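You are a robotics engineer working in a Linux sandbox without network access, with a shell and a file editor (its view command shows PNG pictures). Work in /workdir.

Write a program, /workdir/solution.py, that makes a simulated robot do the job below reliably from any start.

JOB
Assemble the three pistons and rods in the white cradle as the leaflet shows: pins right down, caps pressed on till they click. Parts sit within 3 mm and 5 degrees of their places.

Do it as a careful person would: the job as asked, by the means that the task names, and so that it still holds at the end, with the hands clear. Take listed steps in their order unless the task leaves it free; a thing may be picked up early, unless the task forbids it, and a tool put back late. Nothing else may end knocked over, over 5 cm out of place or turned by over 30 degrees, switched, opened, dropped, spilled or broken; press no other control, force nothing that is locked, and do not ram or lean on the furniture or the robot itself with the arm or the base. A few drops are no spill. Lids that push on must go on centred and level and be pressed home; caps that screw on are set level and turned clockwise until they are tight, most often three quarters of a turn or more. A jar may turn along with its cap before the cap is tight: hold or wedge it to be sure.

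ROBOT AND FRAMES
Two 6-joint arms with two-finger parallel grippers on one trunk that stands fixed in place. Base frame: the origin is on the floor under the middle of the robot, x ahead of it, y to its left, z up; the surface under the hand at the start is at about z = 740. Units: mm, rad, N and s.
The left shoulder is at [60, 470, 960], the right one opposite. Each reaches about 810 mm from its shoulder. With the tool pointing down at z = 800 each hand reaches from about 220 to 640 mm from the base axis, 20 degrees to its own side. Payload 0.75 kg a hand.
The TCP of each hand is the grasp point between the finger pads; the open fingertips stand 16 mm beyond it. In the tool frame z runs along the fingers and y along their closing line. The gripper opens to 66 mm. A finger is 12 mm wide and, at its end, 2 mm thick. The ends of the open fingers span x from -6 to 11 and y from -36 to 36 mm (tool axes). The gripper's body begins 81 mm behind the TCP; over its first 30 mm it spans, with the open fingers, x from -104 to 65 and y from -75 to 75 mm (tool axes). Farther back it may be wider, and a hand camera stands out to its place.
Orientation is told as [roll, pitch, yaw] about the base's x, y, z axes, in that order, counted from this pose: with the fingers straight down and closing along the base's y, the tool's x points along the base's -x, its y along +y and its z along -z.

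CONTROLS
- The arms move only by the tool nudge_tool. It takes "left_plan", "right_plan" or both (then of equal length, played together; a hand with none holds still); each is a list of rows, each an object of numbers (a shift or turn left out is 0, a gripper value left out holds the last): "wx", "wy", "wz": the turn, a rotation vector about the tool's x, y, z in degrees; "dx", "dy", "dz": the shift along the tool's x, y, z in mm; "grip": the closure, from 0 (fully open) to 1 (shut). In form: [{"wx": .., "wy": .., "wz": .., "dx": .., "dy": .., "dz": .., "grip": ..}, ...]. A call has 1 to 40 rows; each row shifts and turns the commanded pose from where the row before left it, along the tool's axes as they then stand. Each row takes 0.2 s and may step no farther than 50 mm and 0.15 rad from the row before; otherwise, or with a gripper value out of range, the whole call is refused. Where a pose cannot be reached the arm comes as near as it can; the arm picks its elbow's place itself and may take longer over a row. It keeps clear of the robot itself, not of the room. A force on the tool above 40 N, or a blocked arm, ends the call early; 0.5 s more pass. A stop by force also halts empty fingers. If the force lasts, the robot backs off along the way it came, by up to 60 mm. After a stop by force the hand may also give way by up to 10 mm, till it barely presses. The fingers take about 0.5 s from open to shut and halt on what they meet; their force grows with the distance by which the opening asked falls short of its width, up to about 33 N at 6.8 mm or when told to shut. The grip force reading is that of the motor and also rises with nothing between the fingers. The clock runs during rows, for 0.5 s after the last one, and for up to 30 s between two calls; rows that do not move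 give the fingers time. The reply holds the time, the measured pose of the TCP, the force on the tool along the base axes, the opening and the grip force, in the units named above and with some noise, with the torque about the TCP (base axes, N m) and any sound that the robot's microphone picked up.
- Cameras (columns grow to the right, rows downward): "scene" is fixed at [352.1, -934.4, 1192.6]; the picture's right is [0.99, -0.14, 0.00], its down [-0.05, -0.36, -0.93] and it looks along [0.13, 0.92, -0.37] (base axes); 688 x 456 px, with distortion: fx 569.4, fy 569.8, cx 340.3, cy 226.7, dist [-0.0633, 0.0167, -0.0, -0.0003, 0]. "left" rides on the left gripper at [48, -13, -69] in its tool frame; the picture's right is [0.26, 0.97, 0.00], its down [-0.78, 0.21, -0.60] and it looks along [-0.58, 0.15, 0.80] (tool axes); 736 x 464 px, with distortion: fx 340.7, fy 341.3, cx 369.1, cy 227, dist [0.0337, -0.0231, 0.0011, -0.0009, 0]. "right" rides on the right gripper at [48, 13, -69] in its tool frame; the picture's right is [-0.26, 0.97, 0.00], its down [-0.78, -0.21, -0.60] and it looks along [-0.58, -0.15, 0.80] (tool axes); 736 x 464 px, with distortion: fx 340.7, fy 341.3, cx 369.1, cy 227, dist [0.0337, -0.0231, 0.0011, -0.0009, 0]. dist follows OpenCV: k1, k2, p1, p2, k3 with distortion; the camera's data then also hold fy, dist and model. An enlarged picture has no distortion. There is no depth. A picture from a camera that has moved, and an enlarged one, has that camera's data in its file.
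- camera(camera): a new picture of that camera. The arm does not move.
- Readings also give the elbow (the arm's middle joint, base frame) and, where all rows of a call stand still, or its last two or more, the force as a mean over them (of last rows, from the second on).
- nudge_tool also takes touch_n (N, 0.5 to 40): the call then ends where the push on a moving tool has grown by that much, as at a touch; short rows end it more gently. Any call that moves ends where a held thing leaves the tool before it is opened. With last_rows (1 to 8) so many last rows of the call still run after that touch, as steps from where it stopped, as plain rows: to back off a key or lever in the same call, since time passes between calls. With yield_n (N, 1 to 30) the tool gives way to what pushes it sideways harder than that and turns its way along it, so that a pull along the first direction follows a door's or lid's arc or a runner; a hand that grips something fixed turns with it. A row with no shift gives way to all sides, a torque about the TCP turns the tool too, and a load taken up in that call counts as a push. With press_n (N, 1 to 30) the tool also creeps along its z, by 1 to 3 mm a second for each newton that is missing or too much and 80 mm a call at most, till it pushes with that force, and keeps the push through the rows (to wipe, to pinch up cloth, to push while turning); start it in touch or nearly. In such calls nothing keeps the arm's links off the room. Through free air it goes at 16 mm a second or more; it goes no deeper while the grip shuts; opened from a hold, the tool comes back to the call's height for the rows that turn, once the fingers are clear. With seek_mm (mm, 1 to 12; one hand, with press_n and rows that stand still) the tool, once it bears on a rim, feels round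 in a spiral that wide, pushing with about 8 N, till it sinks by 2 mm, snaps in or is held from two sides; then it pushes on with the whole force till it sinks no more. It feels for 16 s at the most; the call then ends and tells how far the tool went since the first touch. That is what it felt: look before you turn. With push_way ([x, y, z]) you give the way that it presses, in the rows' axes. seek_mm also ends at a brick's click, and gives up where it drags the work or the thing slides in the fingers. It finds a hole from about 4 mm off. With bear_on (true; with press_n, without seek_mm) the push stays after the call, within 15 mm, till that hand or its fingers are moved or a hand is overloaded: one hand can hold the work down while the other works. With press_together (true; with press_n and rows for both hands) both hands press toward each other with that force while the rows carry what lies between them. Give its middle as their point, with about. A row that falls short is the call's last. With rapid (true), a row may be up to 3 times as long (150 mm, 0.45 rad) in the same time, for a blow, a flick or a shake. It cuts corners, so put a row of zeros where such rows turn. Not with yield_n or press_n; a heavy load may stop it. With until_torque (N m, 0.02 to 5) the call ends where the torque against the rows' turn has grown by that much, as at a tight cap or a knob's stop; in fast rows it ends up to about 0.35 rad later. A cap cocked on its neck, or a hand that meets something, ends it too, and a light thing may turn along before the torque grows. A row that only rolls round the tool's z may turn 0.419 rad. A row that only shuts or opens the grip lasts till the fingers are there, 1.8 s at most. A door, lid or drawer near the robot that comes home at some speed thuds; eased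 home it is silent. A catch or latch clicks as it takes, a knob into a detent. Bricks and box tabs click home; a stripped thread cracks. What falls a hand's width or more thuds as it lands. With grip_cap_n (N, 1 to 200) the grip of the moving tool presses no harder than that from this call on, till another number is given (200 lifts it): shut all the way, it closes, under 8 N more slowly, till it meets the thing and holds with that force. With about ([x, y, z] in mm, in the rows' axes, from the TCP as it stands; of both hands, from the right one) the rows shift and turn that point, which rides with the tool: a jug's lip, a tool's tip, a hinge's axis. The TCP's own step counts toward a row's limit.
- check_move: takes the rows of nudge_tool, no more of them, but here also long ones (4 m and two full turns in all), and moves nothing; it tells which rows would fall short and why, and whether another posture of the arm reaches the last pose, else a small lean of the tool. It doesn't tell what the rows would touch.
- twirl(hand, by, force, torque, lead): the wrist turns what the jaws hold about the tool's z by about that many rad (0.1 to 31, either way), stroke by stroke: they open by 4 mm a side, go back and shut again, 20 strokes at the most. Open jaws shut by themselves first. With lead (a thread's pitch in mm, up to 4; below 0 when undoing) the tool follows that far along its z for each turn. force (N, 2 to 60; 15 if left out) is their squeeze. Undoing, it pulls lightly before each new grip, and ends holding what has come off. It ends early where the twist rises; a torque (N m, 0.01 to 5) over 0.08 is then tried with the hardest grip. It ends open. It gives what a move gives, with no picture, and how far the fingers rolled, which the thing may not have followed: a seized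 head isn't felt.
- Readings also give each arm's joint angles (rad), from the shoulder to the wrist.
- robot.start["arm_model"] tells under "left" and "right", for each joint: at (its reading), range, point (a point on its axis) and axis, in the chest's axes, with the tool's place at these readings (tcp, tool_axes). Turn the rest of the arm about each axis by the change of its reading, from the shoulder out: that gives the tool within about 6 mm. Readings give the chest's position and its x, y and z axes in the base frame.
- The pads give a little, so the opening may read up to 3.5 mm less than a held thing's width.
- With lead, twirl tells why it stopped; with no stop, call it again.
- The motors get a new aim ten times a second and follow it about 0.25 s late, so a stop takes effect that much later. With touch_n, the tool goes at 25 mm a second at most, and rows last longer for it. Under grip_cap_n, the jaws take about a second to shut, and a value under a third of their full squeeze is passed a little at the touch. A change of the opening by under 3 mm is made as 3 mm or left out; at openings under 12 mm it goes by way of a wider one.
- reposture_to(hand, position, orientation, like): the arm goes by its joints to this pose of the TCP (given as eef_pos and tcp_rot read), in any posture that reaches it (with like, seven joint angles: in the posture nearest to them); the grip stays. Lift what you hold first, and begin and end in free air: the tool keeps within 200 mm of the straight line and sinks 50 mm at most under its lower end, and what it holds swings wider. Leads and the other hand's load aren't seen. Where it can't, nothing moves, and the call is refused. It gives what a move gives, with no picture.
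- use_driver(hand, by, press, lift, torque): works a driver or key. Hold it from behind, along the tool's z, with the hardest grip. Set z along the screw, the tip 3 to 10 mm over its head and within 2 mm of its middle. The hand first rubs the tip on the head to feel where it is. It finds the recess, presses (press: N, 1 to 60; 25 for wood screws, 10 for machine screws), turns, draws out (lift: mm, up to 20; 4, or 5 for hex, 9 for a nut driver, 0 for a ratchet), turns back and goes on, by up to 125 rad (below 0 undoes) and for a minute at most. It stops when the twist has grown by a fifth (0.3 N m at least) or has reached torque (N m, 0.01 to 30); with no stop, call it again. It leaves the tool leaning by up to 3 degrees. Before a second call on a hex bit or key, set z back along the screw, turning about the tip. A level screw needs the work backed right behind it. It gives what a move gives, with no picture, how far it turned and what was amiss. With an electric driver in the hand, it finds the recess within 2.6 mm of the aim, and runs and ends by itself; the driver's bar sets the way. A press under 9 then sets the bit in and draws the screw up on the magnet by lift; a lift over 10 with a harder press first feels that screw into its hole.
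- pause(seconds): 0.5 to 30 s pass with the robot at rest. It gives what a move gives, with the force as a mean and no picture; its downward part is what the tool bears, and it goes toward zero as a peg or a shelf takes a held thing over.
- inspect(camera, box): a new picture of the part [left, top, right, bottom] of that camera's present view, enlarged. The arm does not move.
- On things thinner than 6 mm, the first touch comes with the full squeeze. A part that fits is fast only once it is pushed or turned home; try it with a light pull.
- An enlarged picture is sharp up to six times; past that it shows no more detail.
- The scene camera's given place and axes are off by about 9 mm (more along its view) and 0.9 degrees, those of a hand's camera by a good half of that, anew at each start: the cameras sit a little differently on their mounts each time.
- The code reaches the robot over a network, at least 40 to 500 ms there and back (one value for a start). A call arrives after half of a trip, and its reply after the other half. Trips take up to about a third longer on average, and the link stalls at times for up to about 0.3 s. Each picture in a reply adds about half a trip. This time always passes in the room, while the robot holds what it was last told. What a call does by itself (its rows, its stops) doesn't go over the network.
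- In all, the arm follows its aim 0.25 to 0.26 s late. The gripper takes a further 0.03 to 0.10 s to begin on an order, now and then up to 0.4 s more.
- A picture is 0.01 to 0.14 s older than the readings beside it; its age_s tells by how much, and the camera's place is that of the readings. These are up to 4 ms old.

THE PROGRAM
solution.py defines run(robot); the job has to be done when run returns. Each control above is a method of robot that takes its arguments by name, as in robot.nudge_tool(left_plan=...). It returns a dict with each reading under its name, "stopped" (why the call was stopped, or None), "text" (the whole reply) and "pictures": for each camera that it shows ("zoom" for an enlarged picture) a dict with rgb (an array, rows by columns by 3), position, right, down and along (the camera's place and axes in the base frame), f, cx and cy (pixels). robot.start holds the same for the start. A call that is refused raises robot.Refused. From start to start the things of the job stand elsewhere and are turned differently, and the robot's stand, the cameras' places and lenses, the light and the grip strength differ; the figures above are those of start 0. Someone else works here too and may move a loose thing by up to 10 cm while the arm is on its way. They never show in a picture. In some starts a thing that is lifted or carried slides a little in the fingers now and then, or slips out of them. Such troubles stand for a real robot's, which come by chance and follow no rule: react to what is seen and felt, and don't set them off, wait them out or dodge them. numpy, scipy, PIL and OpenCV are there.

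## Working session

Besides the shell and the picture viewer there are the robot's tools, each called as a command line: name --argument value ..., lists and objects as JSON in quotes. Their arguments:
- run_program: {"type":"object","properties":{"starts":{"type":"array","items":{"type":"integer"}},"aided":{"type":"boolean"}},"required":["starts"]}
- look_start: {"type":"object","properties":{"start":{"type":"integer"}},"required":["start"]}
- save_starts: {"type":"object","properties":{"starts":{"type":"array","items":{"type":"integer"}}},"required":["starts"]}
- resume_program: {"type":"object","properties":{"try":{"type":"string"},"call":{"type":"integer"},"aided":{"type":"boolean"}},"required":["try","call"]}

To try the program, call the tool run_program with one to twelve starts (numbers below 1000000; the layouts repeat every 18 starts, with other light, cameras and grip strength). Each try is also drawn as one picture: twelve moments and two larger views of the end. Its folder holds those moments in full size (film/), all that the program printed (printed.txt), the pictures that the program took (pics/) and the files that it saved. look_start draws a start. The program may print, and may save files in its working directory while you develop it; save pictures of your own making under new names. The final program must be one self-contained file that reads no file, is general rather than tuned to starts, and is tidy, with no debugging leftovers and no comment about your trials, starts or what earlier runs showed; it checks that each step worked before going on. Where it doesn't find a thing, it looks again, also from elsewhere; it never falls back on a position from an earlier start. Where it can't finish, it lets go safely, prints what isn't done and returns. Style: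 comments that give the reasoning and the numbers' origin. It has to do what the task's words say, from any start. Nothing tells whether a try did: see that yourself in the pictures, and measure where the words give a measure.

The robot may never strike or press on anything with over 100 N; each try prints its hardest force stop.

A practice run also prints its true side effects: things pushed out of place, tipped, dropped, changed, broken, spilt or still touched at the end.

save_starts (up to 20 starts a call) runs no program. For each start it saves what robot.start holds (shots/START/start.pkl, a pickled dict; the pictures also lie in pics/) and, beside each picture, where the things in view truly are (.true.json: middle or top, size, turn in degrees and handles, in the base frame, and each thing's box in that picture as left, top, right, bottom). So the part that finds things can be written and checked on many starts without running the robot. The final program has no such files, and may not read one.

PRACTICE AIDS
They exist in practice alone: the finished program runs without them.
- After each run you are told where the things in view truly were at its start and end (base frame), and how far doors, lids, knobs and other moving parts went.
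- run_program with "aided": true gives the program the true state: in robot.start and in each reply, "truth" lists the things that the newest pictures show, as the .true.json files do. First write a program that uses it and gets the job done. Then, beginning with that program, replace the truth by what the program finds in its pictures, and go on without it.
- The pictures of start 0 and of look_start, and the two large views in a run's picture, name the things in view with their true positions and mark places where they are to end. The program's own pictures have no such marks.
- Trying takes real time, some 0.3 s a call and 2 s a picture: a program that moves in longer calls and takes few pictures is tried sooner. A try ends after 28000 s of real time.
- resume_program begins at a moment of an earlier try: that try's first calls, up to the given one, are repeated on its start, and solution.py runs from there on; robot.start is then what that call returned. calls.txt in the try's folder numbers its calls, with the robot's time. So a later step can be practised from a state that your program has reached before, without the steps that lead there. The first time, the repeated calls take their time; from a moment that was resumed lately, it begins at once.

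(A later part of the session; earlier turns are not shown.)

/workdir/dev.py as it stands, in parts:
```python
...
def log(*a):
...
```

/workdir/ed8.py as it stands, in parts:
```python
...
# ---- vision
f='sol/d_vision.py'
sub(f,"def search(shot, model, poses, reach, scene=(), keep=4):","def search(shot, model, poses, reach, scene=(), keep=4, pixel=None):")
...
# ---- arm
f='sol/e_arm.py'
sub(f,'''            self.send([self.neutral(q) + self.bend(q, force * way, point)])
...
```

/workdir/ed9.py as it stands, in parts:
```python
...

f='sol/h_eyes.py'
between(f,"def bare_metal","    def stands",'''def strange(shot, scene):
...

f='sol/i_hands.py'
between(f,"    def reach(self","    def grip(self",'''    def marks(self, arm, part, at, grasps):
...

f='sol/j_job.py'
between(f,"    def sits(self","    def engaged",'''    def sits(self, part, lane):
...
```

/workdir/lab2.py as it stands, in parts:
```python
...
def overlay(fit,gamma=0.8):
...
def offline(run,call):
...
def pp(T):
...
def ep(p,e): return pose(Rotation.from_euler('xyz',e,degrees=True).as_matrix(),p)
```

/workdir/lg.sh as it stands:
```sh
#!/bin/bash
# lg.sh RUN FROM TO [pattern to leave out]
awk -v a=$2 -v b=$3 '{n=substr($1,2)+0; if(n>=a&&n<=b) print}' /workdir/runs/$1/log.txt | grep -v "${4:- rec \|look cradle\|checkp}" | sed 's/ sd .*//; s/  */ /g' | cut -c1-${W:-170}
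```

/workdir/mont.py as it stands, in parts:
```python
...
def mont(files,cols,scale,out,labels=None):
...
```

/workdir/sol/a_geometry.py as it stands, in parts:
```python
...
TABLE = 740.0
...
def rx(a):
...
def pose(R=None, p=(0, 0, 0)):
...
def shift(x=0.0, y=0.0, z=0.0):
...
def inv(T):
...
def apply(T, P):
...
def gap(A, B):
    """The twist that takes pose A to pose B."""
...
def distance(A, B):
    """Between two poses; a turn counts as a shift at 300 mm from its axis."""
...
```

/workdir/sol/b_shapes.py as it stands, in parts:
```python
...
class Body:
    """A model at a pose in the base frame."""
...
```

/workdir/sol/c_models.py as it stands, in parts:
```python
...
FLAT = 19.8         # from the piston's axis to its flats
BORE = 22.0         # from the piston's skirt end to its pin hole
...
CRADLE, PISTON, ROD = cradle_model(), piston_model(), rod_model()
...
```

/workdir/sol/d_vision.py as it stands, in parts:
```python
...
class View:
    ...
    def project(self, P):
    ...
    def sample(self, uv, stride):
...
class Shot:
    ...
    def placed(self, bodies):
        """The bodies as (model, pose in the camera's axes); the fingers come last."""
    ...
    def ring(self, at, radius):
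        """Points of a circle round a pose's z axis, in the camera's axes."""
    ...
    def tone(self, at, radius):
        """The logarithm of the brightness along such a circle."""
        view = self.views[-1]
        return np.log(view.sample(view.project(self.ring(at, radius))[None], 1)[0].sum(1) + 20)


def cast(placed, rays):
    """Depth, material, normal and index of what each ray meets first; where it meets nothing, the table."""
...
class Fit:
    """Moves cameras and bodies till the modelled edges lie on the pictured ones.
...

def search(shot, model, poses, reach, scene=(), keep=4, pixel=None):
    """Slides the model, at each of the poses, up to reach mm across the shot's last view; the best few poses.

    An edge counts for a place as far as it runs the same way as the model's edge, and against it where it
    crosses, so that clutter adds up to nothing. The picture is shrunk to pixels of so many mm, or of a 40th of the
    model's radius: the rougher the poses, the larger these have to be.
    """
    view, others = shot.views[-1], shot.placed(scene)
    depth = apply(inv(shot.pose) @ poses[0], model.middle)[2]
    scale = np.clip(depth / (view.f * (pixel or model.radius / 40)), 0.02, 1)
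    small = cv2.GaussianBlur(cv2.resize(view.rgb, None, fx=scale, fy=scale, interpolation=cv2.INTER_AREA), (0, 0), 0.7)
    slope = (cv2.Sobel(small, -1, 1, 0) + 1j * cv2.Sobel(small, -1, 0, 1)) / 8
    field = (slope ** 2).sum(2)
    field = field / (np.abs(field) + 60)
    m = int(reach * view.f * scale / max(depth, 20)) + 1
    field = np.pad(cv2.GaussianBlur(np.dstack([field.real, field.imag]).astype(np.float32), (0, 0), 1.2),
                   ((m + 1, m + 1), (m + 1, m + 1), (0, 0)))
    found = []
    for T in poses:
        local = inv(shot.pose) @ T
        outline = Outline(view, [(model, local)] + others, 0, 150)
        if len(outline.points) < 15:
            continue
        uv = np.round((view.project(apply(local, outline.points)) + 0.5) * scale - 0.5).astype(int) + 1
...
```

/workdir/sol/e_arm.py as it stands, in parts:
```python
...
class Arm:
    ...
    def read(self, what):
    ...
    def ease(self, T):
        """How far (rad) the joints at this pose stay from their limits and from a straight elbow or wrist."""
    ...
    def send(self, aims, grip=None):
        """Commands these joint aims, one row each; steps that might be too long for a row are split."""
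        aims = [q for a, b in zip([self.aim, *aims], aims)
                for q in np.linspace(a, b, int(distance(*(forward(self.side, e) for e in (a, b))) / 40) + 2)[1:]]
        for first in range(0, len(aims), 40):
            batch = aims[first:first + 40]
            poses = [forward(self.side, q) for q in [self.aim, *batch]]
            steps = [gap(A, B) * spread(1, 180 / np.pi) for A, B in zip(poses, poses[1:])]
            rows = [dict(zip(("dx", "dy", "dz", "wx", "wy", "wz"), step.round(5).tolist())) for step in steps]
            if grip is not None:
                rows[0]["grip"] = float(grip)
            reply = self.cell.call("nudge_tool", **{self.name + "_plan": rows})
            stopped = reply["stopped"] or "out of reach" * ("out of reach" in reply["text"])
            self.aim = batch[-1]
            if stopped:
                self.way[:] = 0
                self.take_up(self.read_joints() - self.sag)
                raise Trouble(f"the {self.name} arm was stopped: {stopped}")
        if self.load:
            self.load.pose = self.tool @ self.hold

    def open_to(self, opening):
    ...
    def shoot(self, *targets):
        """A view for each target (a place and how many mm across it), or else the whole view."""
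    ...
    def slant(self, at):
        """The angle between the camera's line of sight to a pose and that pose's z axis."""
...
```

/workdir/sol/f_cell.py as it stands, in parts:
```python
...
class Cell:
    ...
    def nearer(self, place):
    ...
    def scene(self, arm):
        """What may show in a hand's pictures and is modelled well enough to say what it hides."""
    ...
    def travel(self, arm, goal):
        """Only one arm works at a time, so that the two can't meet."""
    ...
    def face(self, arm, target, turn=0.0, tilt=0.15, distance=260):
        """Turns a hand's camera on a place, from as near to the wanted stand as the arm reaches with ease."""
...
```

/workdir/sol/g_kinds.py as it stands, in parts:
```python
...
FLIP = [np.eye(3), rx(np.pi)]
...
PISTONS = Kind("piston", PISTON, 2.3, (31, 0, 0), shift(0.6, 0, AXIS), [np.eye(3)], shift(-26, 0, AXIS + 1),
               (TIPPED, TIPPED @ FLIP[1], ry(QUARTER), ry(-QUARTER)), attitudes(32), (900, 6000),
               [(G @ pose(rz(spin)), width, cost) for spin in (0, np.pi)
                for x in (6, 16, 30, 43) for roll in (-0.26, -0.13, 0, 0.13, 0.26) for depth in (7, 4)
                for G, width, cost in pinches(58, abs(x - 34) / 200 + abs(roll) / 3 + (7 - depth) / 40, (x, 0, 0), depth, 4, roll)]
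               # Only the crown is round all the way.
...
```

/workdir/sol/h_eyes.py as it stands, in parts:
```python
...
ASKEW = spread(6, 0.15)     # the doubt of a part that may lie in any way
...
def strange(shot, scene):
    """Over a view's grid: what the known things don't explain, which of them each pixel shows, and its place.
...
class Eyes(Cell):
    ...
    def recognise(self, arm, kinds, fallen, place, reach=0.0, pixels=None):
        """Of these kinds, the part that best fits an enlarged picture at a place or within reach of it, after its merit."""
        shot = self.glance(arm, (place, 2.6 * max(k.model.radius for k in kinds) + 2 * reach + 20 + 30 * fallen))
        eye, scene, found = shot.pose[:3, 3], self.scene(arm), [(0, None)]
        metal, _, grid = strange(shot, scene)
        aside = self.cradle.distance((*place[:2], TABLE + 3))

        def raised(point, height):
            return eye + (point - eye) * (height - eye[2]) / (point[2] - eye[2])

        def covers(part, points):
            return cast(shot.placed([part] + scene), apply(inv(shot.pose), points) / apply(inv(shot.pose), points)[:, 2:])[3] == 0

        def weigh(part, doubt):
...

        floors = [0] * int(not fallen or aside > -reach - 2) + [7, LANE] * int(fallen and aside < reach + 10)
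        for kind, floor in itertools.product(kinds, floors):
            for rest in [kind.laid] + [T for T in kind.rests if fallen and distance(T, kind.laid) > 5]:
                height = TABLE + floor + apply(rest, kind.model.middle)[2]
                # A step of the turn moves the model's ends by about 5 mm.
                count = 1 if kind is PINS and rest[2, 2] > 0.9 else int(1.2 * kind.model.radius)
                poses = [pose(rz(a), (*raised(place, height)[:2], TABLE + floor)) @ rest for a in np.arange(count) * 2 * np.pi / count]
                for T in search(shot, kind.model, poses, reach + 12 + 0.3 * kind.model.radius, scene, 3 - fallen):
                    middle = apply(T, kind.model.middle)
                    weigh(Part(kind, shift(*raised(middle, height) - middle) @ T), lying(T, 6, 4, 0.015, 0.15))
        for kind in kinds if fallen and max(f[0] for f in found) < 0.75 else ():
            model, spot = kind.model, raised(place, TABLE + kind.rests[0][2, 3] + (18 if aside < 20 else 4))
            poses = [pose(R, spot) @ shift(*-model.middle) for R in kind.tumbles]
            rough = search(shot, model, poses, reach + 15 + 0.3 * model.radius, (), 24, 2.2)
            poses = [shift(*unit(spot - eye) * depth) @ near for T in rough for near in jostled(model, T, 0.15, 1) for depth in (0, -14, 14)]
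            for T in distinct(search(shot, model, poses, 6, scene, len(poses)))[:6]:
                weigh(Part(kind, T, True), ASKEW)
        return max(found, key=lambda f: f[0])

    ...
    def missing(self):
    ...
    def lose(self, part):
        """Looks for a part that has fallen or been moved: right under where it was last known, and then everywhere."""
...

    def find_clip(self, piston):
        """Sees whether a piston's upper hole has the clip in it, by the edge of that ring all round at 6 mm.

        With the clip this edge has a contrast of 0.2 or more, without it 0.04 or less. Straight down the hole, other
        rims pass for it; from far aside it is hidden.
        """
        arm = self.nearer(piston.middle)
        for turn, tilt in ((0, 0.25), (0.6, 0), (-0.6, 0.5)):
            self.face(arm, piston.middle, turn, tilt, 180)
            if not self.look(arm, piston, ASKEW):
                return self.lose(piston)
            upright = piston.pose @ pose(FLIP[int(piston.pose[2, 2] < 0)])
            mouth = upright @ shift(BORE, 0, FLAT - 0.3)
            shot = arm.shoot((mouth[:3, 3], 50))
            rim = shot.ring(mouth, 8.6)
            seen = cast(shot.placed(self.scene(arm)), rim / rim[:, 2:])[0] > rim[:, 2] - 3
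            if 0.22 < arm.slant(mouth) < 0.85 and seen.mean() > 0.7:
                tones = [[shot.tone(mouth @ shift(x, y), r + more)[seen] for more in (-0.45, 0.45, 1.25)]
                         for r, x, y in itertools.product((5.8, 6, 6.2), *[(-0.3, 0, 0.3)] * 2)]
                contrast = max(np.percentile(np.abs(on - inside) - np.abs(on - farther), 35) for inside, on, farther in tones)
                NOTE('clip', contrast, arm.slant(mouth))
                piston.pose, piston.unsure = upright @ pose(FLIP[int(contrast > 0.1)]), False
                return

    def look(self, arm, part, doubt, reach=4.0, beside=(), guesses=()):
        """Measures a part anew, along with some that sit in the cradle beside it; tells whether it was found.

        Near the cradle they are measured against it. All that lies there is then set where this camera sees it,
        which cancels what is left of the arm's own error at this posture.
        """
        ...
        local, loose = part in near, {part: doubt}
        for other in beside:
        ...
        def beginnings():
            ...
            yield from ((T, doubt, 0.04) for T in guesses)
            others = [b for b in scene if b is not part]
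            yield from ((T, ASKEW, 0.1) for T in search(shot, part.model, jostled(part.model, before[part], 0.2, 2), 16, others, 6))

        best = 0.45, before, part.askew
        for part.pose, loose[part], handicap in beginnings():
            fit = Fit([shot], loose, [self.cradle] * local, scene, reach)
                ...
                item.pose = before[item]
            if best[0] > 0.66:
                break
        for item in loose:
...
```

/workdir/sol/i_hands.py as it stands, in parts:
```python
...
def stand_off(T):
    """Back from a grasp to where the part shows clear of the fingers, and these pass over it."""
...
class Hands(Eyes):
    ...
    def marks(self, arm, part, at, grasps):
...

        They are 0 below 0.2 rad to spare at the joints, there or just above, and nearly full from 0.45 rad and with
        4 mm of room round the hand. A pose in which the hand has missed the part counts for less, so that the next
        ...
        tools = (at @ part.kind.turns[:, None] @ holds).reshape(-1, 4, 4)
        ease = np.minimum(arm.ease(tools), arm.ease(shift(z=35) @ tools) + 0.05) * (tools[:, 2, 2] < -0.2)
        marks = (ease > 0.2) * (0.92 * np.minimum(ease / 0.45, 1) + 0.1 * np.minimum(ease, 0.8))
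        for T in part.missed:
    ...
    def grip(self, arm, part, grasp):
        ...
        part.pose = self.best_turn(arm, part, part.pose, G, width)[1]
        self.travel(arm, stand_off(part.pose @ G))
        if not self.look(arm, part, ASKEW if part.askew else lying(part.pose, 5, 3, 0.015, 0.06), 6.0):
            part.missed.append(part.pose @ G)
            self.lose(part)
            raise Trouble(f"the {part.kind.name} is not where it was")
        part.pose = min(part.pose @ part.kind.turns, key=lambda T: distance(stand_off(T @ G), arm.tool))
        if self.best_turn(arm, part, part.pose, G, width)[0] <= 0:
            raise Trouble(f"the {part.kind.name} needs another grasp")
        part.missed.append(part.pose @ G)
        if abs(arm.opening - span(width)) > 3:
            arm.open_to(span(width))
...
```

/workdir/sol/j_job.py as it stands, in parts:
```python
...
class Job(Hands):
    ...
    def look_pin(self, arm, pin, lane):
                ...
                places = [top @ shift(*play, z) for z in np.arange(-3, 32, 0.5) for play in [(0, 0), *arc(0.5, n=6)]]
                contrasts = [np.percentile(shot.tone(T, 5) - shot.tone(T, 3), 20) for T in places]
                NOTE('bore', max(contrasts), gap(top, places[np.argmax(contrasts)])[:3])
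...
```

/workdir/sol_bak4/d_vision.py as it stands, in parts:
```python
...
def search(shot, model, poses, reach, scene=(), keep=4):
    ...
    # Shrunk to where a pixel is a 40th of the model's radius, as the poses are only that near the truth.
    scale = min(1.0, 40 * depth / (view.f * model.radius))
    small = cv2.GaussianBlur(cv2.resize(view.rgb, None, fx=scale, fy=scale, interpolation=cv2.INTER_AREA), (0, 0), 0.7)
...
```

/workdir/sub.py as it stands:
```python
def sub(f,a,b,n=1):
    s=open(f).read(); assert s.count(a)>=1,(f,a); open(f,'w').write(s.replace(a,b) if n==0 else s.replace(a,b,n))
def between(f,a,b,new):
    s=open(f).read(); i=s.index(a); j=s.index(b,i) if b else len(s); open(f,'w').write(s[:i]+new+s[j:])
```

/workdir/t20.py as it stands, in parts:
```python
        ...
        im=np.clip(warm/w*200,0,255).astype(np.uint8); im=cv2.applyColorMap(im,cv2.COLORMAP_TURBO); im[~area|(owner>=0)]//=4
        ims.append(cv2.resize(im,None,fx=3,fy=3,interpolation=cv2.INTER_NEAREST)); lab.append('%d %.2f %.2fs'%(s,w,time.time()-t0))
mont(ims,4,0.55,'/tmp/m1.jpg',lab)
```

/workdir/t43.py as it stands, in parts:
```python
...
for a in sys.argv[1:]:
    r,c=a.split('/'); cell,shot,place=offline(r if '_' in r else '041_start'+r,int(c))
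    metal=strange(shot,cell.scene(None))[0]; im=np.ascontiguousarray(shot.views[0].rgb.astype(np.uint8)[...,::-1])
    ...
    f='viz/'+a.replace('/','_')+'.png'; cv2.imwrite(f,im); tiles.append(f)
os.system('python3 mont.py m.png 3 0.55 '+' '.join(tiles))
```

View /workdir/m.png

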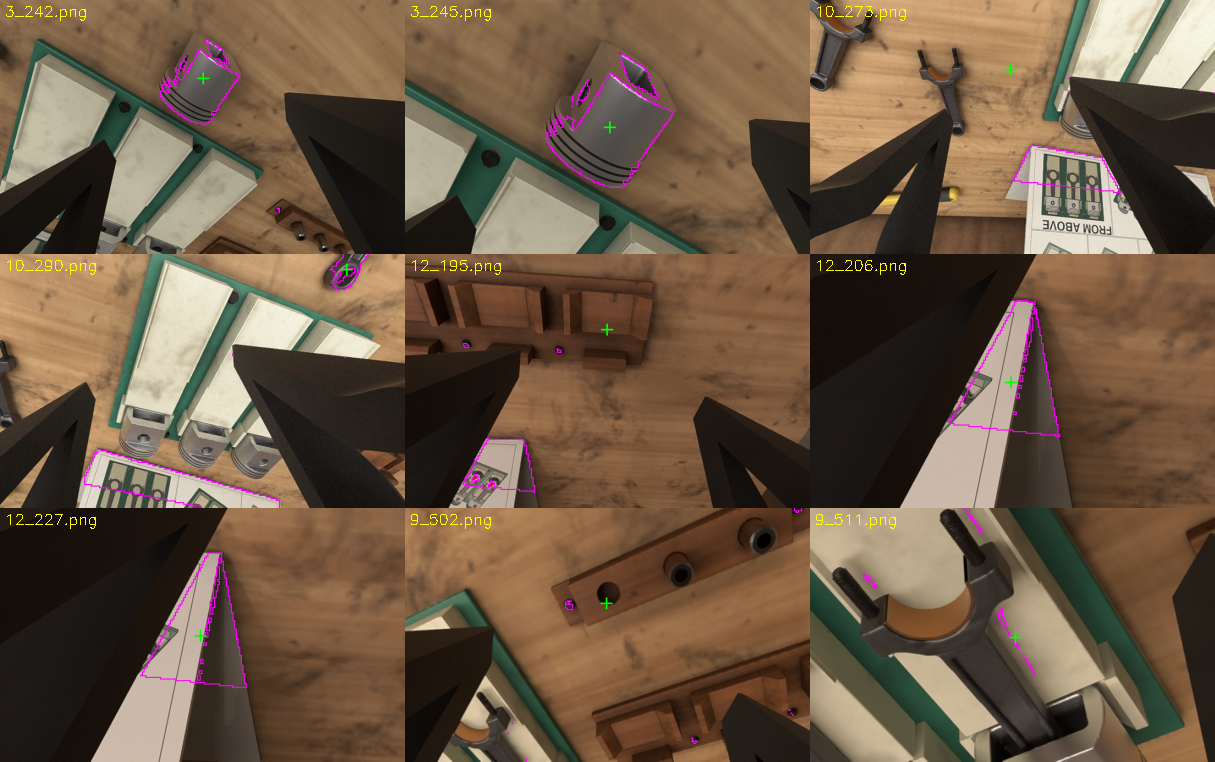

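```bash
cd /workdir && cat > ed10.py <<'E'
from sub import sub, between
sub('sol/e_arm.py', """            self.aim = batch[-1]
            if stopped:""", """            self.aim = batch[-1]
            if self.load:
                self.load.pose = self.tool @ self.hold
            if stopped:""")
sub('sol/e_arm.py', """stopped: {stopped}")
        if self.load:
            self.load.pose = self.tool @ self.hold
""", """stopped: {stopped}")
""")
sub('sol/d_vision.py', '''        """The logarithm of the brightness along such a circle."""
        view = self.views[-1]
        return np.log(view.sample(view.project(self.ring(at, radius))[None], 1)[0].sum(1) + 20)''',
'''        """The logarithms of the colours along such a circle."""
        view = self.views[-1]
        return np.log(view.sample(view.project(self.ring(at, radius))[None], 1)[0] + 7)''')
sub('sol/j_job.py', "np.percentile(shot.tone(T, 5) - shot.tone(T, 3), 20)", "np.percentile((shot.tone(T, 5) - shot.tone(T, 3)).mean(1), 20)")
sub('sol/d_vision.py', "keep=4, pixel=None):", "keep=4, pixel=None, heed=np.ones((1, 1))):")
sub('sol/d_vision.py', "the rougher the poses, the larger these have to be.", "the rougher the poses, the larger these have to be. heed is a map of how much edges count.")
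sub('sol/d_vision.py', "field = field / (np.abs(field) + 60)", "field = field / (np.abs(field) + 60) * cv2.resize(heed, field.shape[::-1])")
sub('sol/h_eyes.py', """        aside = self.cradle.distance(""", """        # Edges within 8 mm of something strange count most; a shiny part may mirror the table, so not these alone.
        margin = np.ones((2 * int(8 * shot.views[0].f / 3 / (eye[2] - TABLE)) + 1,) * 2)
        heed = 1 - 0.6 * fallen * (1 - cv2.dilate(metal.astype(float), margin))
        aside = self.cradle.distance(""")
sub('sol/h_eyes.py', "kind.model.radius, scene, 3 - fallen):", "kind.model.radius, scene, 3 - fallen, heed=heed):")
sub('sol/h_eyes.py', "(), 24, 2.2)", "(), 24, 2.2, heed)")
sub('sol/h_eyes.py', "scene, len(poses)))[:6]", "scene, len(poses), heed=heed))[:6]")
between('sol/h_eyes.py', "    def find_clip", "    def look(", '''    def find_clip(self, piston):
        """Sees whether a piston's upper hole has the clip in it, a flat ring of one colour from 6 to 8 mm out.

        Round that ring the tone strays by 0.11 at most; round an open hole, whose wall shows, by 0.19 at least.
        """
        arm = self.nearer(piston.middle)
        for turn, tilt in ((0, 0.25), (0.6, 0), (-0.6, 0.5)):
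            self.face(arm, piston.middle, turn, tilt, 180)
            if not self.look(arm, piston, ASKEW):
                return self.lose(piston)
            upright = piston.pose @ pose(FLIP[int(piston.pose[2, 2] < 0)])
            mouth = upright @ shift(BORE, 0, FLAT - 0.3)
            shot = arm.shoot((mouth[:3, 3], 50))
            rim = shot.ring(mouth, 8.6)
            seen = cast(shot.placed(self.scene(arm)), rim / rim[:, 2:])[0] > rim[:, 2] - 3
            if arm.slant(mouth) < 0.85 and seen.mean() > 0.7:
                rings = [np.concatenate([shot.tone(mouth @ shift(x, y), r)[seen] for r in (6.6, 7.3)])
                         for x, y in itertools.product(np.linspace(-0.6, 0.6, 5), repeat=2)]
                stray = min(np.percentile(np.sqrt(((t - np.median(t, 0)) ** 2).mean(1)), 80) for t in rings)
                NOTE('clip', stray, arm.slant(mouth))
                piston.pose, piston.unsure = upright @ pose(FLIP[int(stray < 0.15)]), False
                if not 0.09 < stray < 0.25:
                    return

''')
sub('sol/h_eyes.py', """            others = [b for b in scene if b is not part]
""", """            others = [b for b in scene if b is not part]
            if part.unsure:     # from its crown's side, a piston looks the same at any roll
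                rolled = [before[part] @ pose(rx(a)) for a in np.radians(np.arange(15, 180, 15))]
                yield from ((T, ASKEW, 0.02) for T in search(shot, part.model, rolled, 10, others, 3))
""")
sub('sol/h_eyes.py', "            if best[0] > 0.66:\n", "            if best[0] > 0.66 + 0.14 * part.unsure:\n")
sub('sol/i_hands.py', """        ease = np.minimum(arm.ease(tools), arm.ease(shift(z=35) @ tools) + 0.05) * (tools[:, 2, 2] < -0.2)
""", """        ease = np.min([arm.ease(tools), arm.ease(shift(z=35) @ tools) + 0.05, arm.ease(tools @ shift(z=-60)) + 0.05], axis=0)
        ease *= tools[:, 2, 2] < -0.2
""")
sub('sol/i_hands.py', "there or just above, and", "there or on the way in and out, and")
sub('sol/i_hands.py', """        self.travel(arm, stand_off(part.pose @ G))
""", """        part.missed.append(part.pose @ G)
        self.travel(arm, stand_off(part.pose @ G))
""")
sub('sol/i_hands.py', """            part.missed.append(part.pose @ G)
            self.lose(part)""", """            self.lose(part)""")
sub('sol/i_hands.py', """needs another grasp")
        part.missed.append(part.pose @ G)
""", """needs another grasp")
""")
E
python3 ed10.py; cat > t44.py <<'E'
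exec(open('lab2.py').read())
best={}
def NOTE(w,fit=None,part=None,place=None,merit=None):
    if os.environ.get('V'): print('   ',part.askew,'%.2f %.2f'%(fit.share[part],merit),pp(part.pose))
    best[merit]=overlay(fit)
tiles=[]
for a in sys.argv[1:]:
    r,c=a.split('/'); cell,shot,place=offline(r if '_' in r else '041_start'+r,int(c)); t=time.time(); best.clear()
    m,p=cell.recognise(None,cell.missing(),True,place,35*(place[2]==770))
    print(a,cell.missing()[0].name,'%.2f'%m,p and (p.askew,pp(p.pose)),'%.1fs'%(time.time()-t))
    if best.get(m): f='viz/'+a.replace('/','_')+'.png'; cv2.imwrite(f,best[m][0]); tiles.append(f)
os.system('python3 mont.py m.png 3 0.55 '+' '.join(tiles))
E
python3 t44.py 3/242 3/245 3/248 3/252 3/256 3/211 12/260 12/265 12/268 12/322 5/208 13/123 9/272 9/275
```

```text
3/242 piston 0.49 (False, '[354.7 -46.1 777.2] [0.  0.1 6.3]') 9.7s
3/245 piston 0.36 (False, '[353.9 -46.7 777.9] [0.1 0.1 5.9]') 9.0s
3/248 piston 0.36 (False, '[428.8 -35.8 759.9] [  -0.   -14.7 -173.6]') 7.4s
3/252 piston 0.47 (False, '[353.8 -34.7 777.7] [ 0.1 -0.1  7.9]') 8.8s
3/256 piston 0.46 (False, '[348.8 -51.4 778.1] [0.  0.1 8.5]') 9.3s
3/211 piston 0.60 (False, '[324.  -39.6 738.7] [ 24.8 -89.9 -55.9]') 9.8s
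12/260 piston 0.61 (True, '[241.2  -6.4 765.3] [99.5  0.3 11.6]') 8.1s
12/265 piston 0.47 (False, '[240.4  -8.3 778.3] [-0.   0.1  9.6]') 8.5s
12/268 piston 0.38 (False, '[249.2  -0.7 758.9] [  0.  -14.7   7.5]') 7.9s
12/322 piston 0.62 (True, '[241.3  -6.3 765.3] [99.3  0.3 11.5]') 6.6s
5/208 piston 0.38 (False, '[568.5 370.9 740.4] [ 95.6 -90.  -87.2]') 7.8s
13/123 piston 0.52 (True, '[558.5 -35.6 795.1] [  95.2  -47.8 -176.6]') 14.9s
9/272 rod 0.40 (True, '[405.1   3.3 804.9] [59.2 12.  84.7]') 6.7s
9/275 rod 0.43 (True, '[544.5 122.8 767.5] [  92.5    0.1 -174.1]') 6.4s
```

```bash
cd /workdir && cat > t45.py <<'E'
exec(open('lab2.py').read())
tiles=[]
for r,c,T in (('3',245,ep((354,-41,769),(90,0,6))),('3',242,ep((354,-41,769),(90,0,6))),('3',252,ep((354,-41,769),(90,0,6))),('12',260,ep((241,-6,768),(99,0,11.5))),('12',265,ep((241,-6,768),(99,0,11.5))),('13',123,ep((524.8,-27.8,789.1),(0,-15,-13)))):
    cell,shot,place=offline('041_start'+r,c); scene=cell.scene(None); res=[]
    for G in search(shot,PISTON,[T@pose(rx(a)) for a in np.radians(np.arange(-45,46,5))],15,scene,6):
        b=Body(PISTON,G); f=Fit([shot],{b:ASKEW},[],scene+[b],3.0); res.append((f.share[b],b.pose,f))
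    s,P,f=max(res,key=lambda x:x[0]); print(r,c,'%.2f'%s,pp(P),[round(x[0],2) for x in res])
    for o in f.outlines: o[2].pose=P
    n=f'viz/{r}_{c}.png'; im=overlay(f)[0]; u,v=shot.views[0].project(apply(inv(shot.pose)@P,PISTON.middle)).astype(int); h=int(45*shot.views[0].f/apply(inv(shot.pose)@P,PISTON.middle)[2]*1.2)
    cv2.imwrite(n,cv2.resize(cv2.getRectSubPix(im,(2*h,2*h),(float(u),float(v))),(400,400))); tiles.append(n)
os.system('python3 mont.py m.png 3 1 '+' '.join(tiles))
E
python3 t45.py
```

```text
3 245 0.88 [354.2 -44.1 767.8] [83.3 -0.1  6.4] [np.float64(0.79), np.float64(0.8), np.float64(0.88), np.float64(0.66), np.float64(0.8), np.float64(0.71)]
3 242 0.81 [354.4 -43.6 767.4] [81.2 -0.2  6.8] [np.float64(0.8), np.float64(0.8), np.float64(0.58), np.float64(0.65), np.float64(0.81), np.float64(0.59)]
3 252 0.77 [353.8 -44.1 768.1] [82.2 -0.1  6.7] [np.float64(0.77), np.float64(0.76), np.float64(0.65), np.float64(0.72), np.float64(0.41), np.float64(0.68)]
12 260 0.69 [241.5  -5.9 766. ] [99.5 -0.  12.1] [np.float64(0.65), np.float64(0.67), np.float64(0.63), np.float64(0.66), np.float64(0.69), np.float64(0.58)]
12 265 0.87 [243.4  -3.6 768.1] [97.5  0.1 11.6] [np.float64(0.87), np.float64(0.45), np.float64(0.87), np.float64(0.73), np.float64(0.69), np.float64(0.61)]
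13 123 0.81 [524.5 -27.9 789.8] [  2.6 -16.  -13. ] [np.float64(0.78), np.float64(0.75), np.float64(0.78), np.float64(0.74), np.float64(0.81), np.float64(0.64)]
```

View /workdir/m.png

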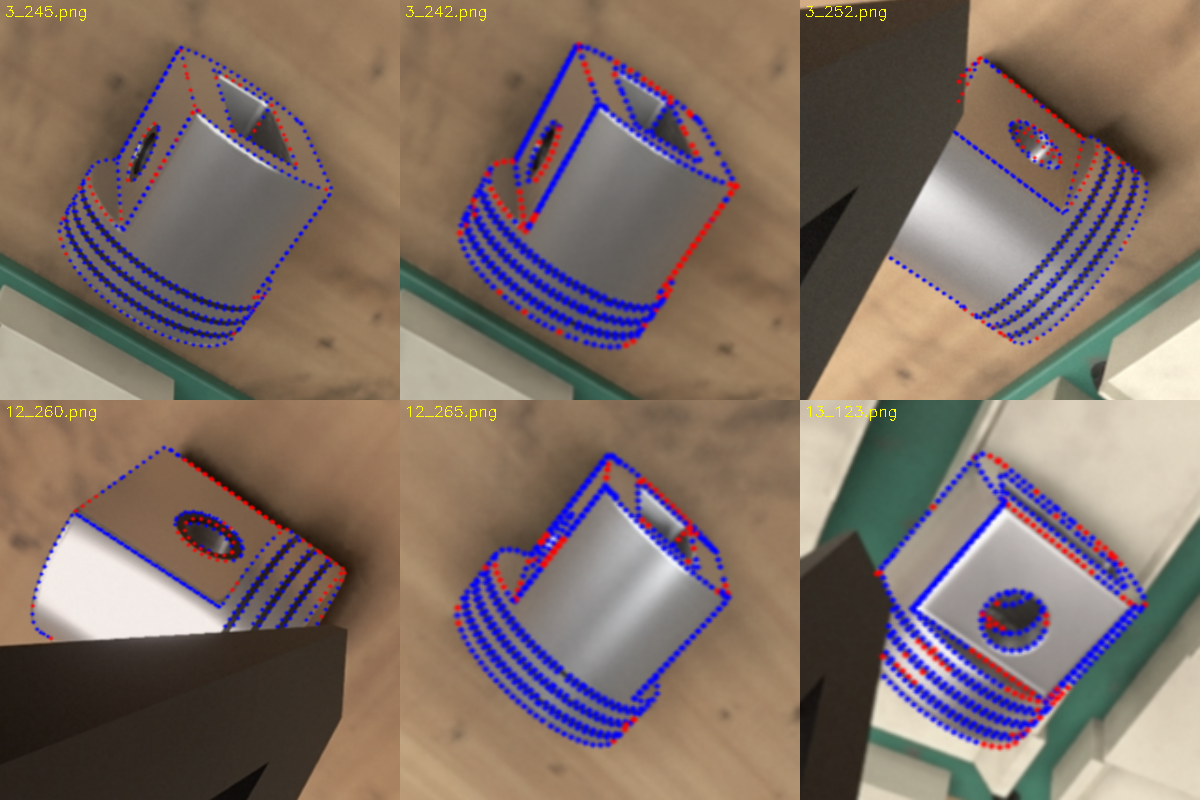

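```bash
cd /workdir && cat > t46.py <<'E'
exec(open('lab2.py').read())
C=(('3',245,ep((354.2,-44.1,767.8),(83,0,6.4))),('3',242,ep((354.2,-44.1,767.8),(83,0,6.4))),('3',252,ep((354.2,-44.1,767.8),(83,0,6.4))),('12',260,ep((241.5,-6,766),(99,0,12))),('12',265,ep((243.4,-3.6,768),(97.5,0,11.5))),('13',123,ep((524.8,-27.8,789.1),(0,-15,-13))),('5',208,ep((521.8,370.4,741),(164.1,-78.5,-179.4))))
print(len(PISTONS.tumbles))
for r,c,T in C:
    cell,shot,place=offline('041_start'+r,c); scene=cell.scene(None); metal=strange(shot,scene)[0]; eye=shot.pose[:3,3]; reach=35*(place[2]==770)
    margin = np.ones((2 * int(8 * shot.views[0].f / 3 / (eye[2] - TABLE)) + 1,) * 2); heed = 1 - 0.6 * (1 - cv2.dilate(metal.astype(float), margin))
    aside = cell.cradle.distance((*place[:2], TABLE + 3)); h=TABLE + PISTONS.rests[0][2, 3] + (18 if aside < 20 else 4)
    spot=eye + (place - eye) * (h - eye[2]) / (place[2] - eye[2]); true=apply(T,PISTON.middle)
    poses=[pose(R,spot)@shift(*-PISTON.middle) for R in PISTONS.tumbles]; out=[]
    for px in (0.8,1.2,1.6,2.2):
        t=time.time(); L=search(shot,PISTON,poses,reach+27,(),200,px,heed)
        d=[min(np.linalg.norm(gap(T,P@pose(F))[3:]) for F in FLIP) for P in L]
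        out.append((px,next((i for i,x in enumerate(d) if x<0.3),None),round(time.time()-t,1)))
    print(r,c,(true-spot).round(),out)
E
python3 t46.py; V=1 python3 t44.py 3/245 | tail -8
```

```text
1215
3 245 [-8. -4.  5.] [(0.8, 15, 4.2), (1.2, 20, 3.7), (1.6, 25, 3.6), (2.2, 46, 3.5)]
3 242 [ 0. -3.  5.] [(0.8, 1, 4.8), (1.2, 1, 4.7), (1.6, 12, 4.7), (2.2, 43, 4.9)]
3 252 [-13.  11.   5.] [(0.8, 4, 4.9), (1.2, 4, 4.7), (1.6, 4, 3.7), (2.2, 12, 3.7)]
12 260 [11. 10.  3.] [(0.8, 2, 4.1), (1.2, 2, 3.9), (1.6, 4, 3.9), (2.2, 8, 3.9)]
12 265 [-5. 16.  5.] [(0.8, 7, 5.7), (1.2, 7, 4.9), (1.6, 16, 4.6), (2.2, 49, 4.7)]
13 123 [69. -7. 19.] [(0.8, 44, 5.6), (1.2, 75, 4.8), (1.6, None, 4.5), (2.2, None, 4.3)]
5 208 [-75.  11.   3.] [(0.8, 14, 5.3), (1.2, 54, 4.4), (1.6, 77, 4.0), (2.2, 95, 3.9)]
    False 0.17 0.17 [377.2 -50.1 740. ] [ 31.4 -90.  155.6]
    True 0.35 0.27 [397.7 -33.3 757.3] [ 167.8  -54.4 -148. ]
    True 0.36 0.00 [411.4 -25.  734.7] [ -10.2  -54.6 -148.1]
    True 0.40 0.32 [396.7 -34.5 756.7] [ 107.1  -55.5 -148.8]
    True 0.39 0.00 [398.9 -35.4 739.3] [  46.2  -62.  -158.7]
    True 0.35 0.00 [401.1 -31.2 743.5] [ 129.1  -54.2 -149.8]
    True 0.35 0.00 [411.3 -24.5 733.8] [   8.1  -54.6 -146.2]
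3/245 piston 0.36 (False, '[353.9 -46.7 777.9] [0.1 0.1 5.9]') 8.1s
```

```bash
cd /workdir && python3 - <<'E'
from sub import sub, between
sub('sol/d_vision.py', "keep=4, pixel=None, heed", "keep=4, blur=1.2, heed")
between('sol/d_vision.py', "The picture is shrunk to pixels", '    """\n    view, others', """The picture is shrunk to pixels of a 40th of the model's radius, and
    its edges are smeared over blur of these, which has to be the more the rougher the poses are. heed is a map of
    how much the edges count.
""")
sub('sol/d_vision.py', "depth / (view.f * (pixel or model.radius / 40))", "40 * depth / (view.f * model.radius)")
sub('sol/d_vision.py', ".astype(np.float32), (0, 0), 1.2),", ".astype(np.float32), (0, 0), blur),")
sub('t46.py', "(0.8,1.2,1.6,2.2)", "(1.2,1.8,2.5,3.5)")
E
python3 t46.py; ls t3*.py; head -30 t33.py
```

```text
1215
3 245 [-8. -4.  5.] [(1.2, 19, 4.3), (1.8, 19, 4.8), (2.5, 17, 4.4), (3.5, 19, 4.4)]
3 242 [ 0. -3.  5.] [(1.2, 0, 5.2), (1.8, 0, 5.3), (2.5, 3, 5.3), (3.5, 8, 4.9)]
3 252 [-13.  11.   5.] [(1.2, 4, 4.2), (1.8, 4, 4.2), (2.5, 4, 4.7), (3.5, 7, 4.8)]
12 260 [11. 10.  3.] [(1.2, 2, 4.6), (1.8, 2, 4.6), (2.5, 4, 4.5), (3.5, 3, 5.0)]
12 265 [-5. 16.  5.] [(1.2, 3, 6.0), (1.8, 2, 5.9), (2.5, 3, 6.2), (3.5, 4, 6.0)]
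13 123 [69. -7. 19.] [(1.2, 50, 6.3), (1.8, 46, 6.0), (2.5, 38, 6.1), (3.5, 38, 6.1)]
5 208 [-75.  11.   3.] [(1.2, 25, 6.0), (1.8, 38, 5.7), (2.5, 52, 6.2), (3.5, 85, 6.0)]
t3.py
t30.py
t31.py
t32.py
t33.py
t34.py
t35.py
t36.py
t37.py
t38.py
t39.py
from recal import *
ims=[]
for run,k in (('035_start31',0),('035_start31',1),('035_start33',0),('035_start35',0),('035_start28',0),('035_start20',0)):
    cell=FakeCell('runs/'+run); cell.calibrate(); arm=cell.arms[k]; shots=cell.shots[10*k:10*k+10]
    fingers=Body(Model(finger_solids(66)[::2]),np.eye(4)); print(run,k,arm.mount[:3,3])
    for d in (-3,3):
      cam=Shot(arm.mount@shift(z=d),[s.views[0] for s in shots],(PIN,shift(z=-100)))
      for i in range(2):
        f=Fit([cam],{cam:spread(5,0.012)},[fingers],[fingers],3.0); print('  %.2f'%f.share[fingers],cam.pose[:3,3],gap(arm.mount0,cam.pose)[3:]*57.3,np.sqrt(np.diag(f.doubt[cam]))*DEG)
    ims.append('/tmp/c%d.png'%len(ims)); cv2.imwrite(ims[-1],overlay(f)[0])
mont('/tmp/m.png',2,0.8,ims[:4])
```

```bash
cd /workdir && python3 - <<'E'
import re
s=open('t46.py').read()
s=re.sub(r"C=\(.*\n", "C=(('12',566,ep((601.4,-389.7,748.7),(0,0,-15.4))),('13',286,ep((549.6,-231.6,747.4),(0,0,5.2))),('9',286,ep((453.6,83.1,776.8),(0,0,0))),('10',893,ep((516,-276.1,748.4),(0,0,31.6))))\n", s, 1)
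s=s.replace("print(len(PISTONS.tumbles))\n","").replace("scene=cell.scene(None);","scene=cell.scene(None); PISTONS=cell.missing()[0]; PISTON=PISTONS.model;")
open('t47.py','w').write(s)
E
python3 t47.py; grep "rec pin" runs/041_start9/log.txt | awk '{gsub(/\[ +/,"["); print}' | sed 's/  */ /g' | awk '$14>0.45' | head
```

```text
12 566 [-3. -4. -4.] [(1.2, 0, 3.9), (1.8, 0, 3.4), (2.5, 0, 3.6), (3.5, 0, 3.6)]
13 286 [-7. -0. -5.] [(1.2, 0, 3.7), (1.8, 0, 3.6), (2.5, 0, 3.4), (3.5, 0, 4.1)]
9 286 [12. -4. 10.] [(1.2, 0, 3.5), (1.8, 0, 3.4), (2.5, 0, 3.6), (3.5, 1, 3.7)]
10 893 [ 1.  1. -4.] [(1.2, 0, 4.7), (1.8, 0, 4.8), (2.5, 0, 4.9), (3.5, 3, 4.8)]
[58] rec pin [460. 225. 755.] askew 0 share 0.72 shown 161 merit 0.72 [448. 229.9 762.5] [-0. 0. 0.1]
[59] rec pin [453. 278. 755.] askew 0 share 0.74 shown 160 merit 0.74 [443. 277.5 762.2] [-0. 0.1 0.2]
[60] rec pin [450. 331. 755.] askew 0 share 0.75 shown 169 merit 0.75 [437.8 325.2 762.2] [-0. 0.1 0.3]
[565] rec pin [668. 65. 755.] askew 1 share 0.60 shown 84 merit 0.52 [650.7 62. 767.1] [27.3 71.7 -72.3]
[565] rec pin [668. 65. 755.] askew 1 share 0.60 shown 82 merit 0.52 [650.7 62. 767.1] [-26.8 71.6 -129. ]
[656] rec pin [669. 65. 755.] askew 1 share 0.65 shown 83 merit 0.57 [650.6 62.3 767. ] [-29.1 72.5 -130.8]
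[656] rec pin [669. 65. 755.] askew 1 share 0.66 shown 80 merit 0.58 [650.8 62.7 766.8] [12.5 76.7 -85.1]
[703] rec pin [668. 65. 755.] askew 0 share 0.52 shown 90 merit 0.52 [643.3 66.3 775.6] [-4.2 90. -95.3]
[703] rec pin [668. 65. 755.] askew 0 share 0.53 shown 86 merit 0.53 [641.9 66.8 775.9] [-173.6 90. 108.7]
[823] rec pin [669. 65. 755.] askew 1 share 0.68 shown 80 merit 0.60 [651.4 62.6 766.3] [12. 76.4 -85.7]<stdin>:3: DeprecationWarning: 'count' is passed as positional argument
```

```bash
cd /workdir && sed -i 's/(), 24, 2.2, heed)/(), 40, 2.0, heed)/' sol/h_eyes.py && W=110 ./lg.sh 040_start42 262 294 " rec \|look\|checkp"; python3 rods.py 041
```

```text
[263] creep [ 1.26 -0.6 -2.65] 0 [ 0.59 -2.66 -5.35] 2 [-0.42 -0.38 0.15] [ 4. -17. -17. 5. -1. 3.]
[264] creep [ 0.94 -1.03 -2.71] 0 [ 1.06 -1.22 -2.75] 2 [-0.08 -0.01 0.04] [ 3. -17. -16. 7. -3. 1.]
[265] creep [ 1.54 -0. -2.62] 0 [-0.39 -0.33 -1.04] 2 [-0.22 -0.29 -0.87] [ 3. -13. -20. 7. 0. 2.]
[265] lowered [ 0.42 -0.36 -0.92 0.23 0.16 0.11]
[266] creep [ 2.06 2.18 -0. ] 0 [28.29 4.71 -0.98] 5 [-1.29 1.44 -0.91] [ -8. -16. -15. 7. -1. -7.]
[267] creep [ 0. 3.52 -0. ] 0 [26.62 3.48 -0.82] 7 [-1.74 2.93 -0.75] [-10. -18. -10. 7. -4. -7.]
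[268] creep [ 1.41 2.79 -0. ] 0 [23.52 2.86 -0.87] 8 [-2.29 3.24 -0.8 ] [-10. -17. -12. 5. -0. -6.]
[269] creep [ 1.64 2.57 -0. ] 5 [21.26 2.57 -1.2 ] 8 [-2.18 4.13 -1.13] [-11. -16. -12. 5. -3. -2.]
[270] creep [ 1.68 2.51 -0. ] 5 [17.93 1.56 -0.99] 2 [-2.4 3.73 -0.92] [-10. -16. -13. 4. -1. -1.]
[271] creep [ 2.18 2.05 -0. ] 0 [15.55 1.09 -1.04] -1 [-1.75 3.88 -0.96] [-10. -12. -22. 5. 5. -6.]
[272] creep [ 2.35 1.88 -0. ] 0 [12.21 0.04 -0.78] -6 [-1.3 2.83 -0.71] [-10. -11. -24. 7. 6. -11.]
[273] creep [ 2.88 1.39 -0. ] 0 [ 8.83 0.16 -0.47] -5 [-1.1 2.16 -0.39] [ -9. -11. -25. 8. 6. -10.]
[274] creep [ 2.56 1.69 -0. ] 0 [ 5.25 0.22 -0.45] -4 [-1.36 1.64 -0.38] [ -8. -11. -24. 8. 5. -9.]
[275] creep [ 2.26 1.98 -0. ] 0 [ 2.86 0.37 -0.44] -4 [-1.05 2.22 -0.37] [ -9. -8. -30. 9. 8. -10.]
[276] creep [ 1.34 1.51 -0. ] 0 [-0.07 -0.61 0.09] -5 [-1.37 1.14 0.16] [ -7. -14. -20. 8. 1. -9.]
[277] hold [ 35.6 -0.4 -10.2] [-0.6 6.1 0.5]
[277] rod0 [-10.83 1.1 1.87 0.18 -0.91 0.37]
[278] creep [ 2.3 1.88 -0. ] 0 [ 8.54 0.59 -1.82] -4 [-1.36 1.81 -0.15] [ -8. -8. -31. 9. 9. -9.]
[279] creep [ 1.91 2.22 -1.05] 0 [ 5.75 1.25 -1.54] -4 [-2.05 2.81 -0.92] [ -9. -11. -23. 6. 4. -10.]
[280] creep [ 1.46 2.74 -1.15] 0 [ 2.83 0.82 -1.56] -1 [-2.61 3.41 -2.08] [-10. -10. -22. 8. 3. -9.]
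[281] creep [ 1.68 2.4 -1.55] 0 [-0.22 1.45 -1.76] 2 [-3.71 4.43 -3.84] [-11. -10. -15. 7. 0. -7.]
[282] creep [-0. 0.7 -1.23] 0 [-0.52 1.56 -1.66] 2 [-4.02 5.02 -4.98] [-12. -12. -8. 7. -6. -7.]
[283] creep [-0. 0.63 -0. ] 0 [-0.52 1.56 -1.66] 2 [-4.02 5.65 -4.98] [-13. -12. -8. 8. -6. -9.]
[284] creep [-0. 0.63 -0. ] 0 [-1.15 1.97 -1.48] 2 [-4.77 6.2 -4.79] [-14. -15. -2. 8. -6. -10.]
[285] creep [-0. 0.57 -0. ] 0 [-1.15 1.97 -1.48] 2 [-4.77 6.77 -4.79] [-15. -15. -2. 9. -6. -11.]
[286] creep [-0. 0.57 -0. ] 0 [-1.26 2. -1.48] 2 [-4.87 7.3 -4.8 ] [-15. -14. -6. 7. -3. -11.]
[287] creep [-0. 0.54 -0. ] 0 [-1.05 1.86 -1.48] 2 [-4.62 7.86 -4.8 ] [-17. -14. -5. 9. -5. -13.]
[288] creep [-0. 0.56 -0. ] 0 [-1.06 1.79 -1.48] 2 [-4.58 8.35 -4.8 ] [-17. -11. -11. 8. -0. -13.]
[288] rod [ 1.05 -1.91 1.87 -0.38 -1.27 -0.13]
[294] sits rod 1 [ 0.7 -2.28 0.01 0. 0.01 -0.95]
[294] plan rod 1 0.94 left x 42 z 2 lean155 roll 0 [-82.3 89.7 36.4] [0. 0. 0.]
10 [350] 1 left  20 L[0.8 0.3 0.9 -0.1 -0.0 0.2] R[-1.2 -1.9 -0.1 -0.3 0.1 -1.0] a[-3.9 16.9 1.3] S[-0.4 -0.9 0.0 0.0 -0.0 -0.3]
10 [397] -1 right  25 L[-0.0 0.6 0.9 0.2 0.1 0.1] R[1.2 0.8 1.7 0.6 -0.7 0.2] a[-5.2 -4.2 -4.6] S[1.5 0.4 0.0 -0.0 -0.0 0.2]
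10 [441] 0 right  45 L[-0.2 0.3 1.3 0.1 0.2 0.3] R[0.1 0.7 1.1 0.3 -0.6 0.1] a[-9.3 -6.7 -5.3] S[-3.0 2.5 -0.1 0.0 -0.0 1.3]
10 [486] 0 right  45 R[0.2 0.5 2.1 -0.2 -1.1 0.1] a[-1.4 -2.6 -5.2] S[-0.0 2.3 -0.0 0.0 -0.0 0.2]
12 [440] 1 left  20 L[0.8 -0.8 1.0 0.1 0.1 -0.1] R[0.7 -0.8 1.9 0.1 -0.8 -0.1] a[-5.7 7.7 -4.1] S[0.6 -0.4 -0.0 0.0 -0.0 -0.3]
12 [480] -1 right 150 L[0.6 -0.6 -1.2 -0.2 -0.1 -0.4] R[2.0 -1.4 1.5 0.3 -0.4 -0.0] a[-5.2 -10.9 -4.3] S[-1.1 -2.3 0.2 0.0 -0.0 -0.1]
12 [527] -1 right 150 R[0.7 -0.4 1.2 -0.8 -0.5 -0.5] a[0.7 4.4 -2.1] S[0.3 -0.5 -0.0 -0.0 -0.0 -0.4]
12 [566] 0 right  40 L[1.0 0.6 1.2 0.1 0.1 -0.1] R[1.9 1.7 1.9 0.5 -0.9 0.6] a[-6.8 -5.2 -5.0] S[1.7 2.6 -0.0 0.0 0.0 0.5]
13 [309] 1 left  30 L[-0.1 0.3 1.3 0.0 0.2 0.1] R[0.5 0.1 1.2 -0.0 -0.3 0.1] a[-2.5 2.0 -1.1] S[0.9 -0.6 0.1 0.0 -0.0 0.1]
13 [351] -1 right  20 L[0.8 0.1 0.4 0.6 -0.4 0.0] R[-0.4 -0.3 0.4 0.4 -0.2 0.3] a[-1.7 -2.2 -1.1] S[0.1 -0.7 -0.0 0.0 0.0 0.1]
13 [411] 0 right  40 L[0.0 -0.1 0.8 0.3 0.1 -0.1] R[0.1 0.2 1.8 0.6 -0.5 -0.2] a[-5.7 -5.1 -4.4] S[-0.1 0.5 -0.1 0.0 0.0 -0.2]
3/ [1041] 1 left  25 L[0.3 -0.9 0.6 -0.0 -0.5 -0.1] R[1.1 -1.9 1.4 -0.5 -0.7 -0.5] a[-6.6 4.4 -4.5] S[1.5 -1.1 -0.0 0.0 -0.0 -0.5]
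3/ [1089] -1 right  20 L[0.9 -0.0 0.7 0.2 -0.3 0.1] R[0.8 1.0 3.5 0.3 -2.5 0.1] a[-4.4 -7.8 -6.0] S[0.6 0.0 -0.1 -0.0 0.0 -1.0]
3/ [1137] 0 right  30 L[0.6 0.8 1.1 0.3 -0.1 0.2] R[0.0 -0.4 1.1 0.0 -0.2 -0.5] a[-4.1 -1.4 -2.1] S[0.4 -0.6 0.1 -0.0 -0.0 -0.4]
9/ [286] 1 left 170 L[0.5 -0.1 -0.8 0.2 0.2 -0.2] R[-0.0 -0.5 2.1 0.3 -1.1 0.3] a[-4.7 5.9 -4.4] S[1.1 -1.1 -0.1 -0.0 0.0 -0.5]
9/ [327] -1 right  20 L[0.1 0.6 0.8 0.3 -0.1 0.3] R[1.1 -2.2 1.0 -0.1 -0.2 -0.8] a[-3.5 4.2 -4.0] S[1.5 -1.5 -0.0 -0.0 0.0 -0.4]
9/ [379] -1 right 155 R[0.1 -0.7 1.2 1.0 -0.6 -0.5] a[-0.0 2.7 -0.7] S[0.4 -1.5 0.0 0.0 -0.0 -0.6]
9/ [423] 0 right  40 L[-0.6 -0.1 1.1 -0.2 0.6 0.7] R[-0.1 0.2 1.7 0.3 -0.5 0.0] a[-3.9 -4.0 -4.1] S[0.9 -2.3 0.1 -0.0 -0.0 -1.0]
```

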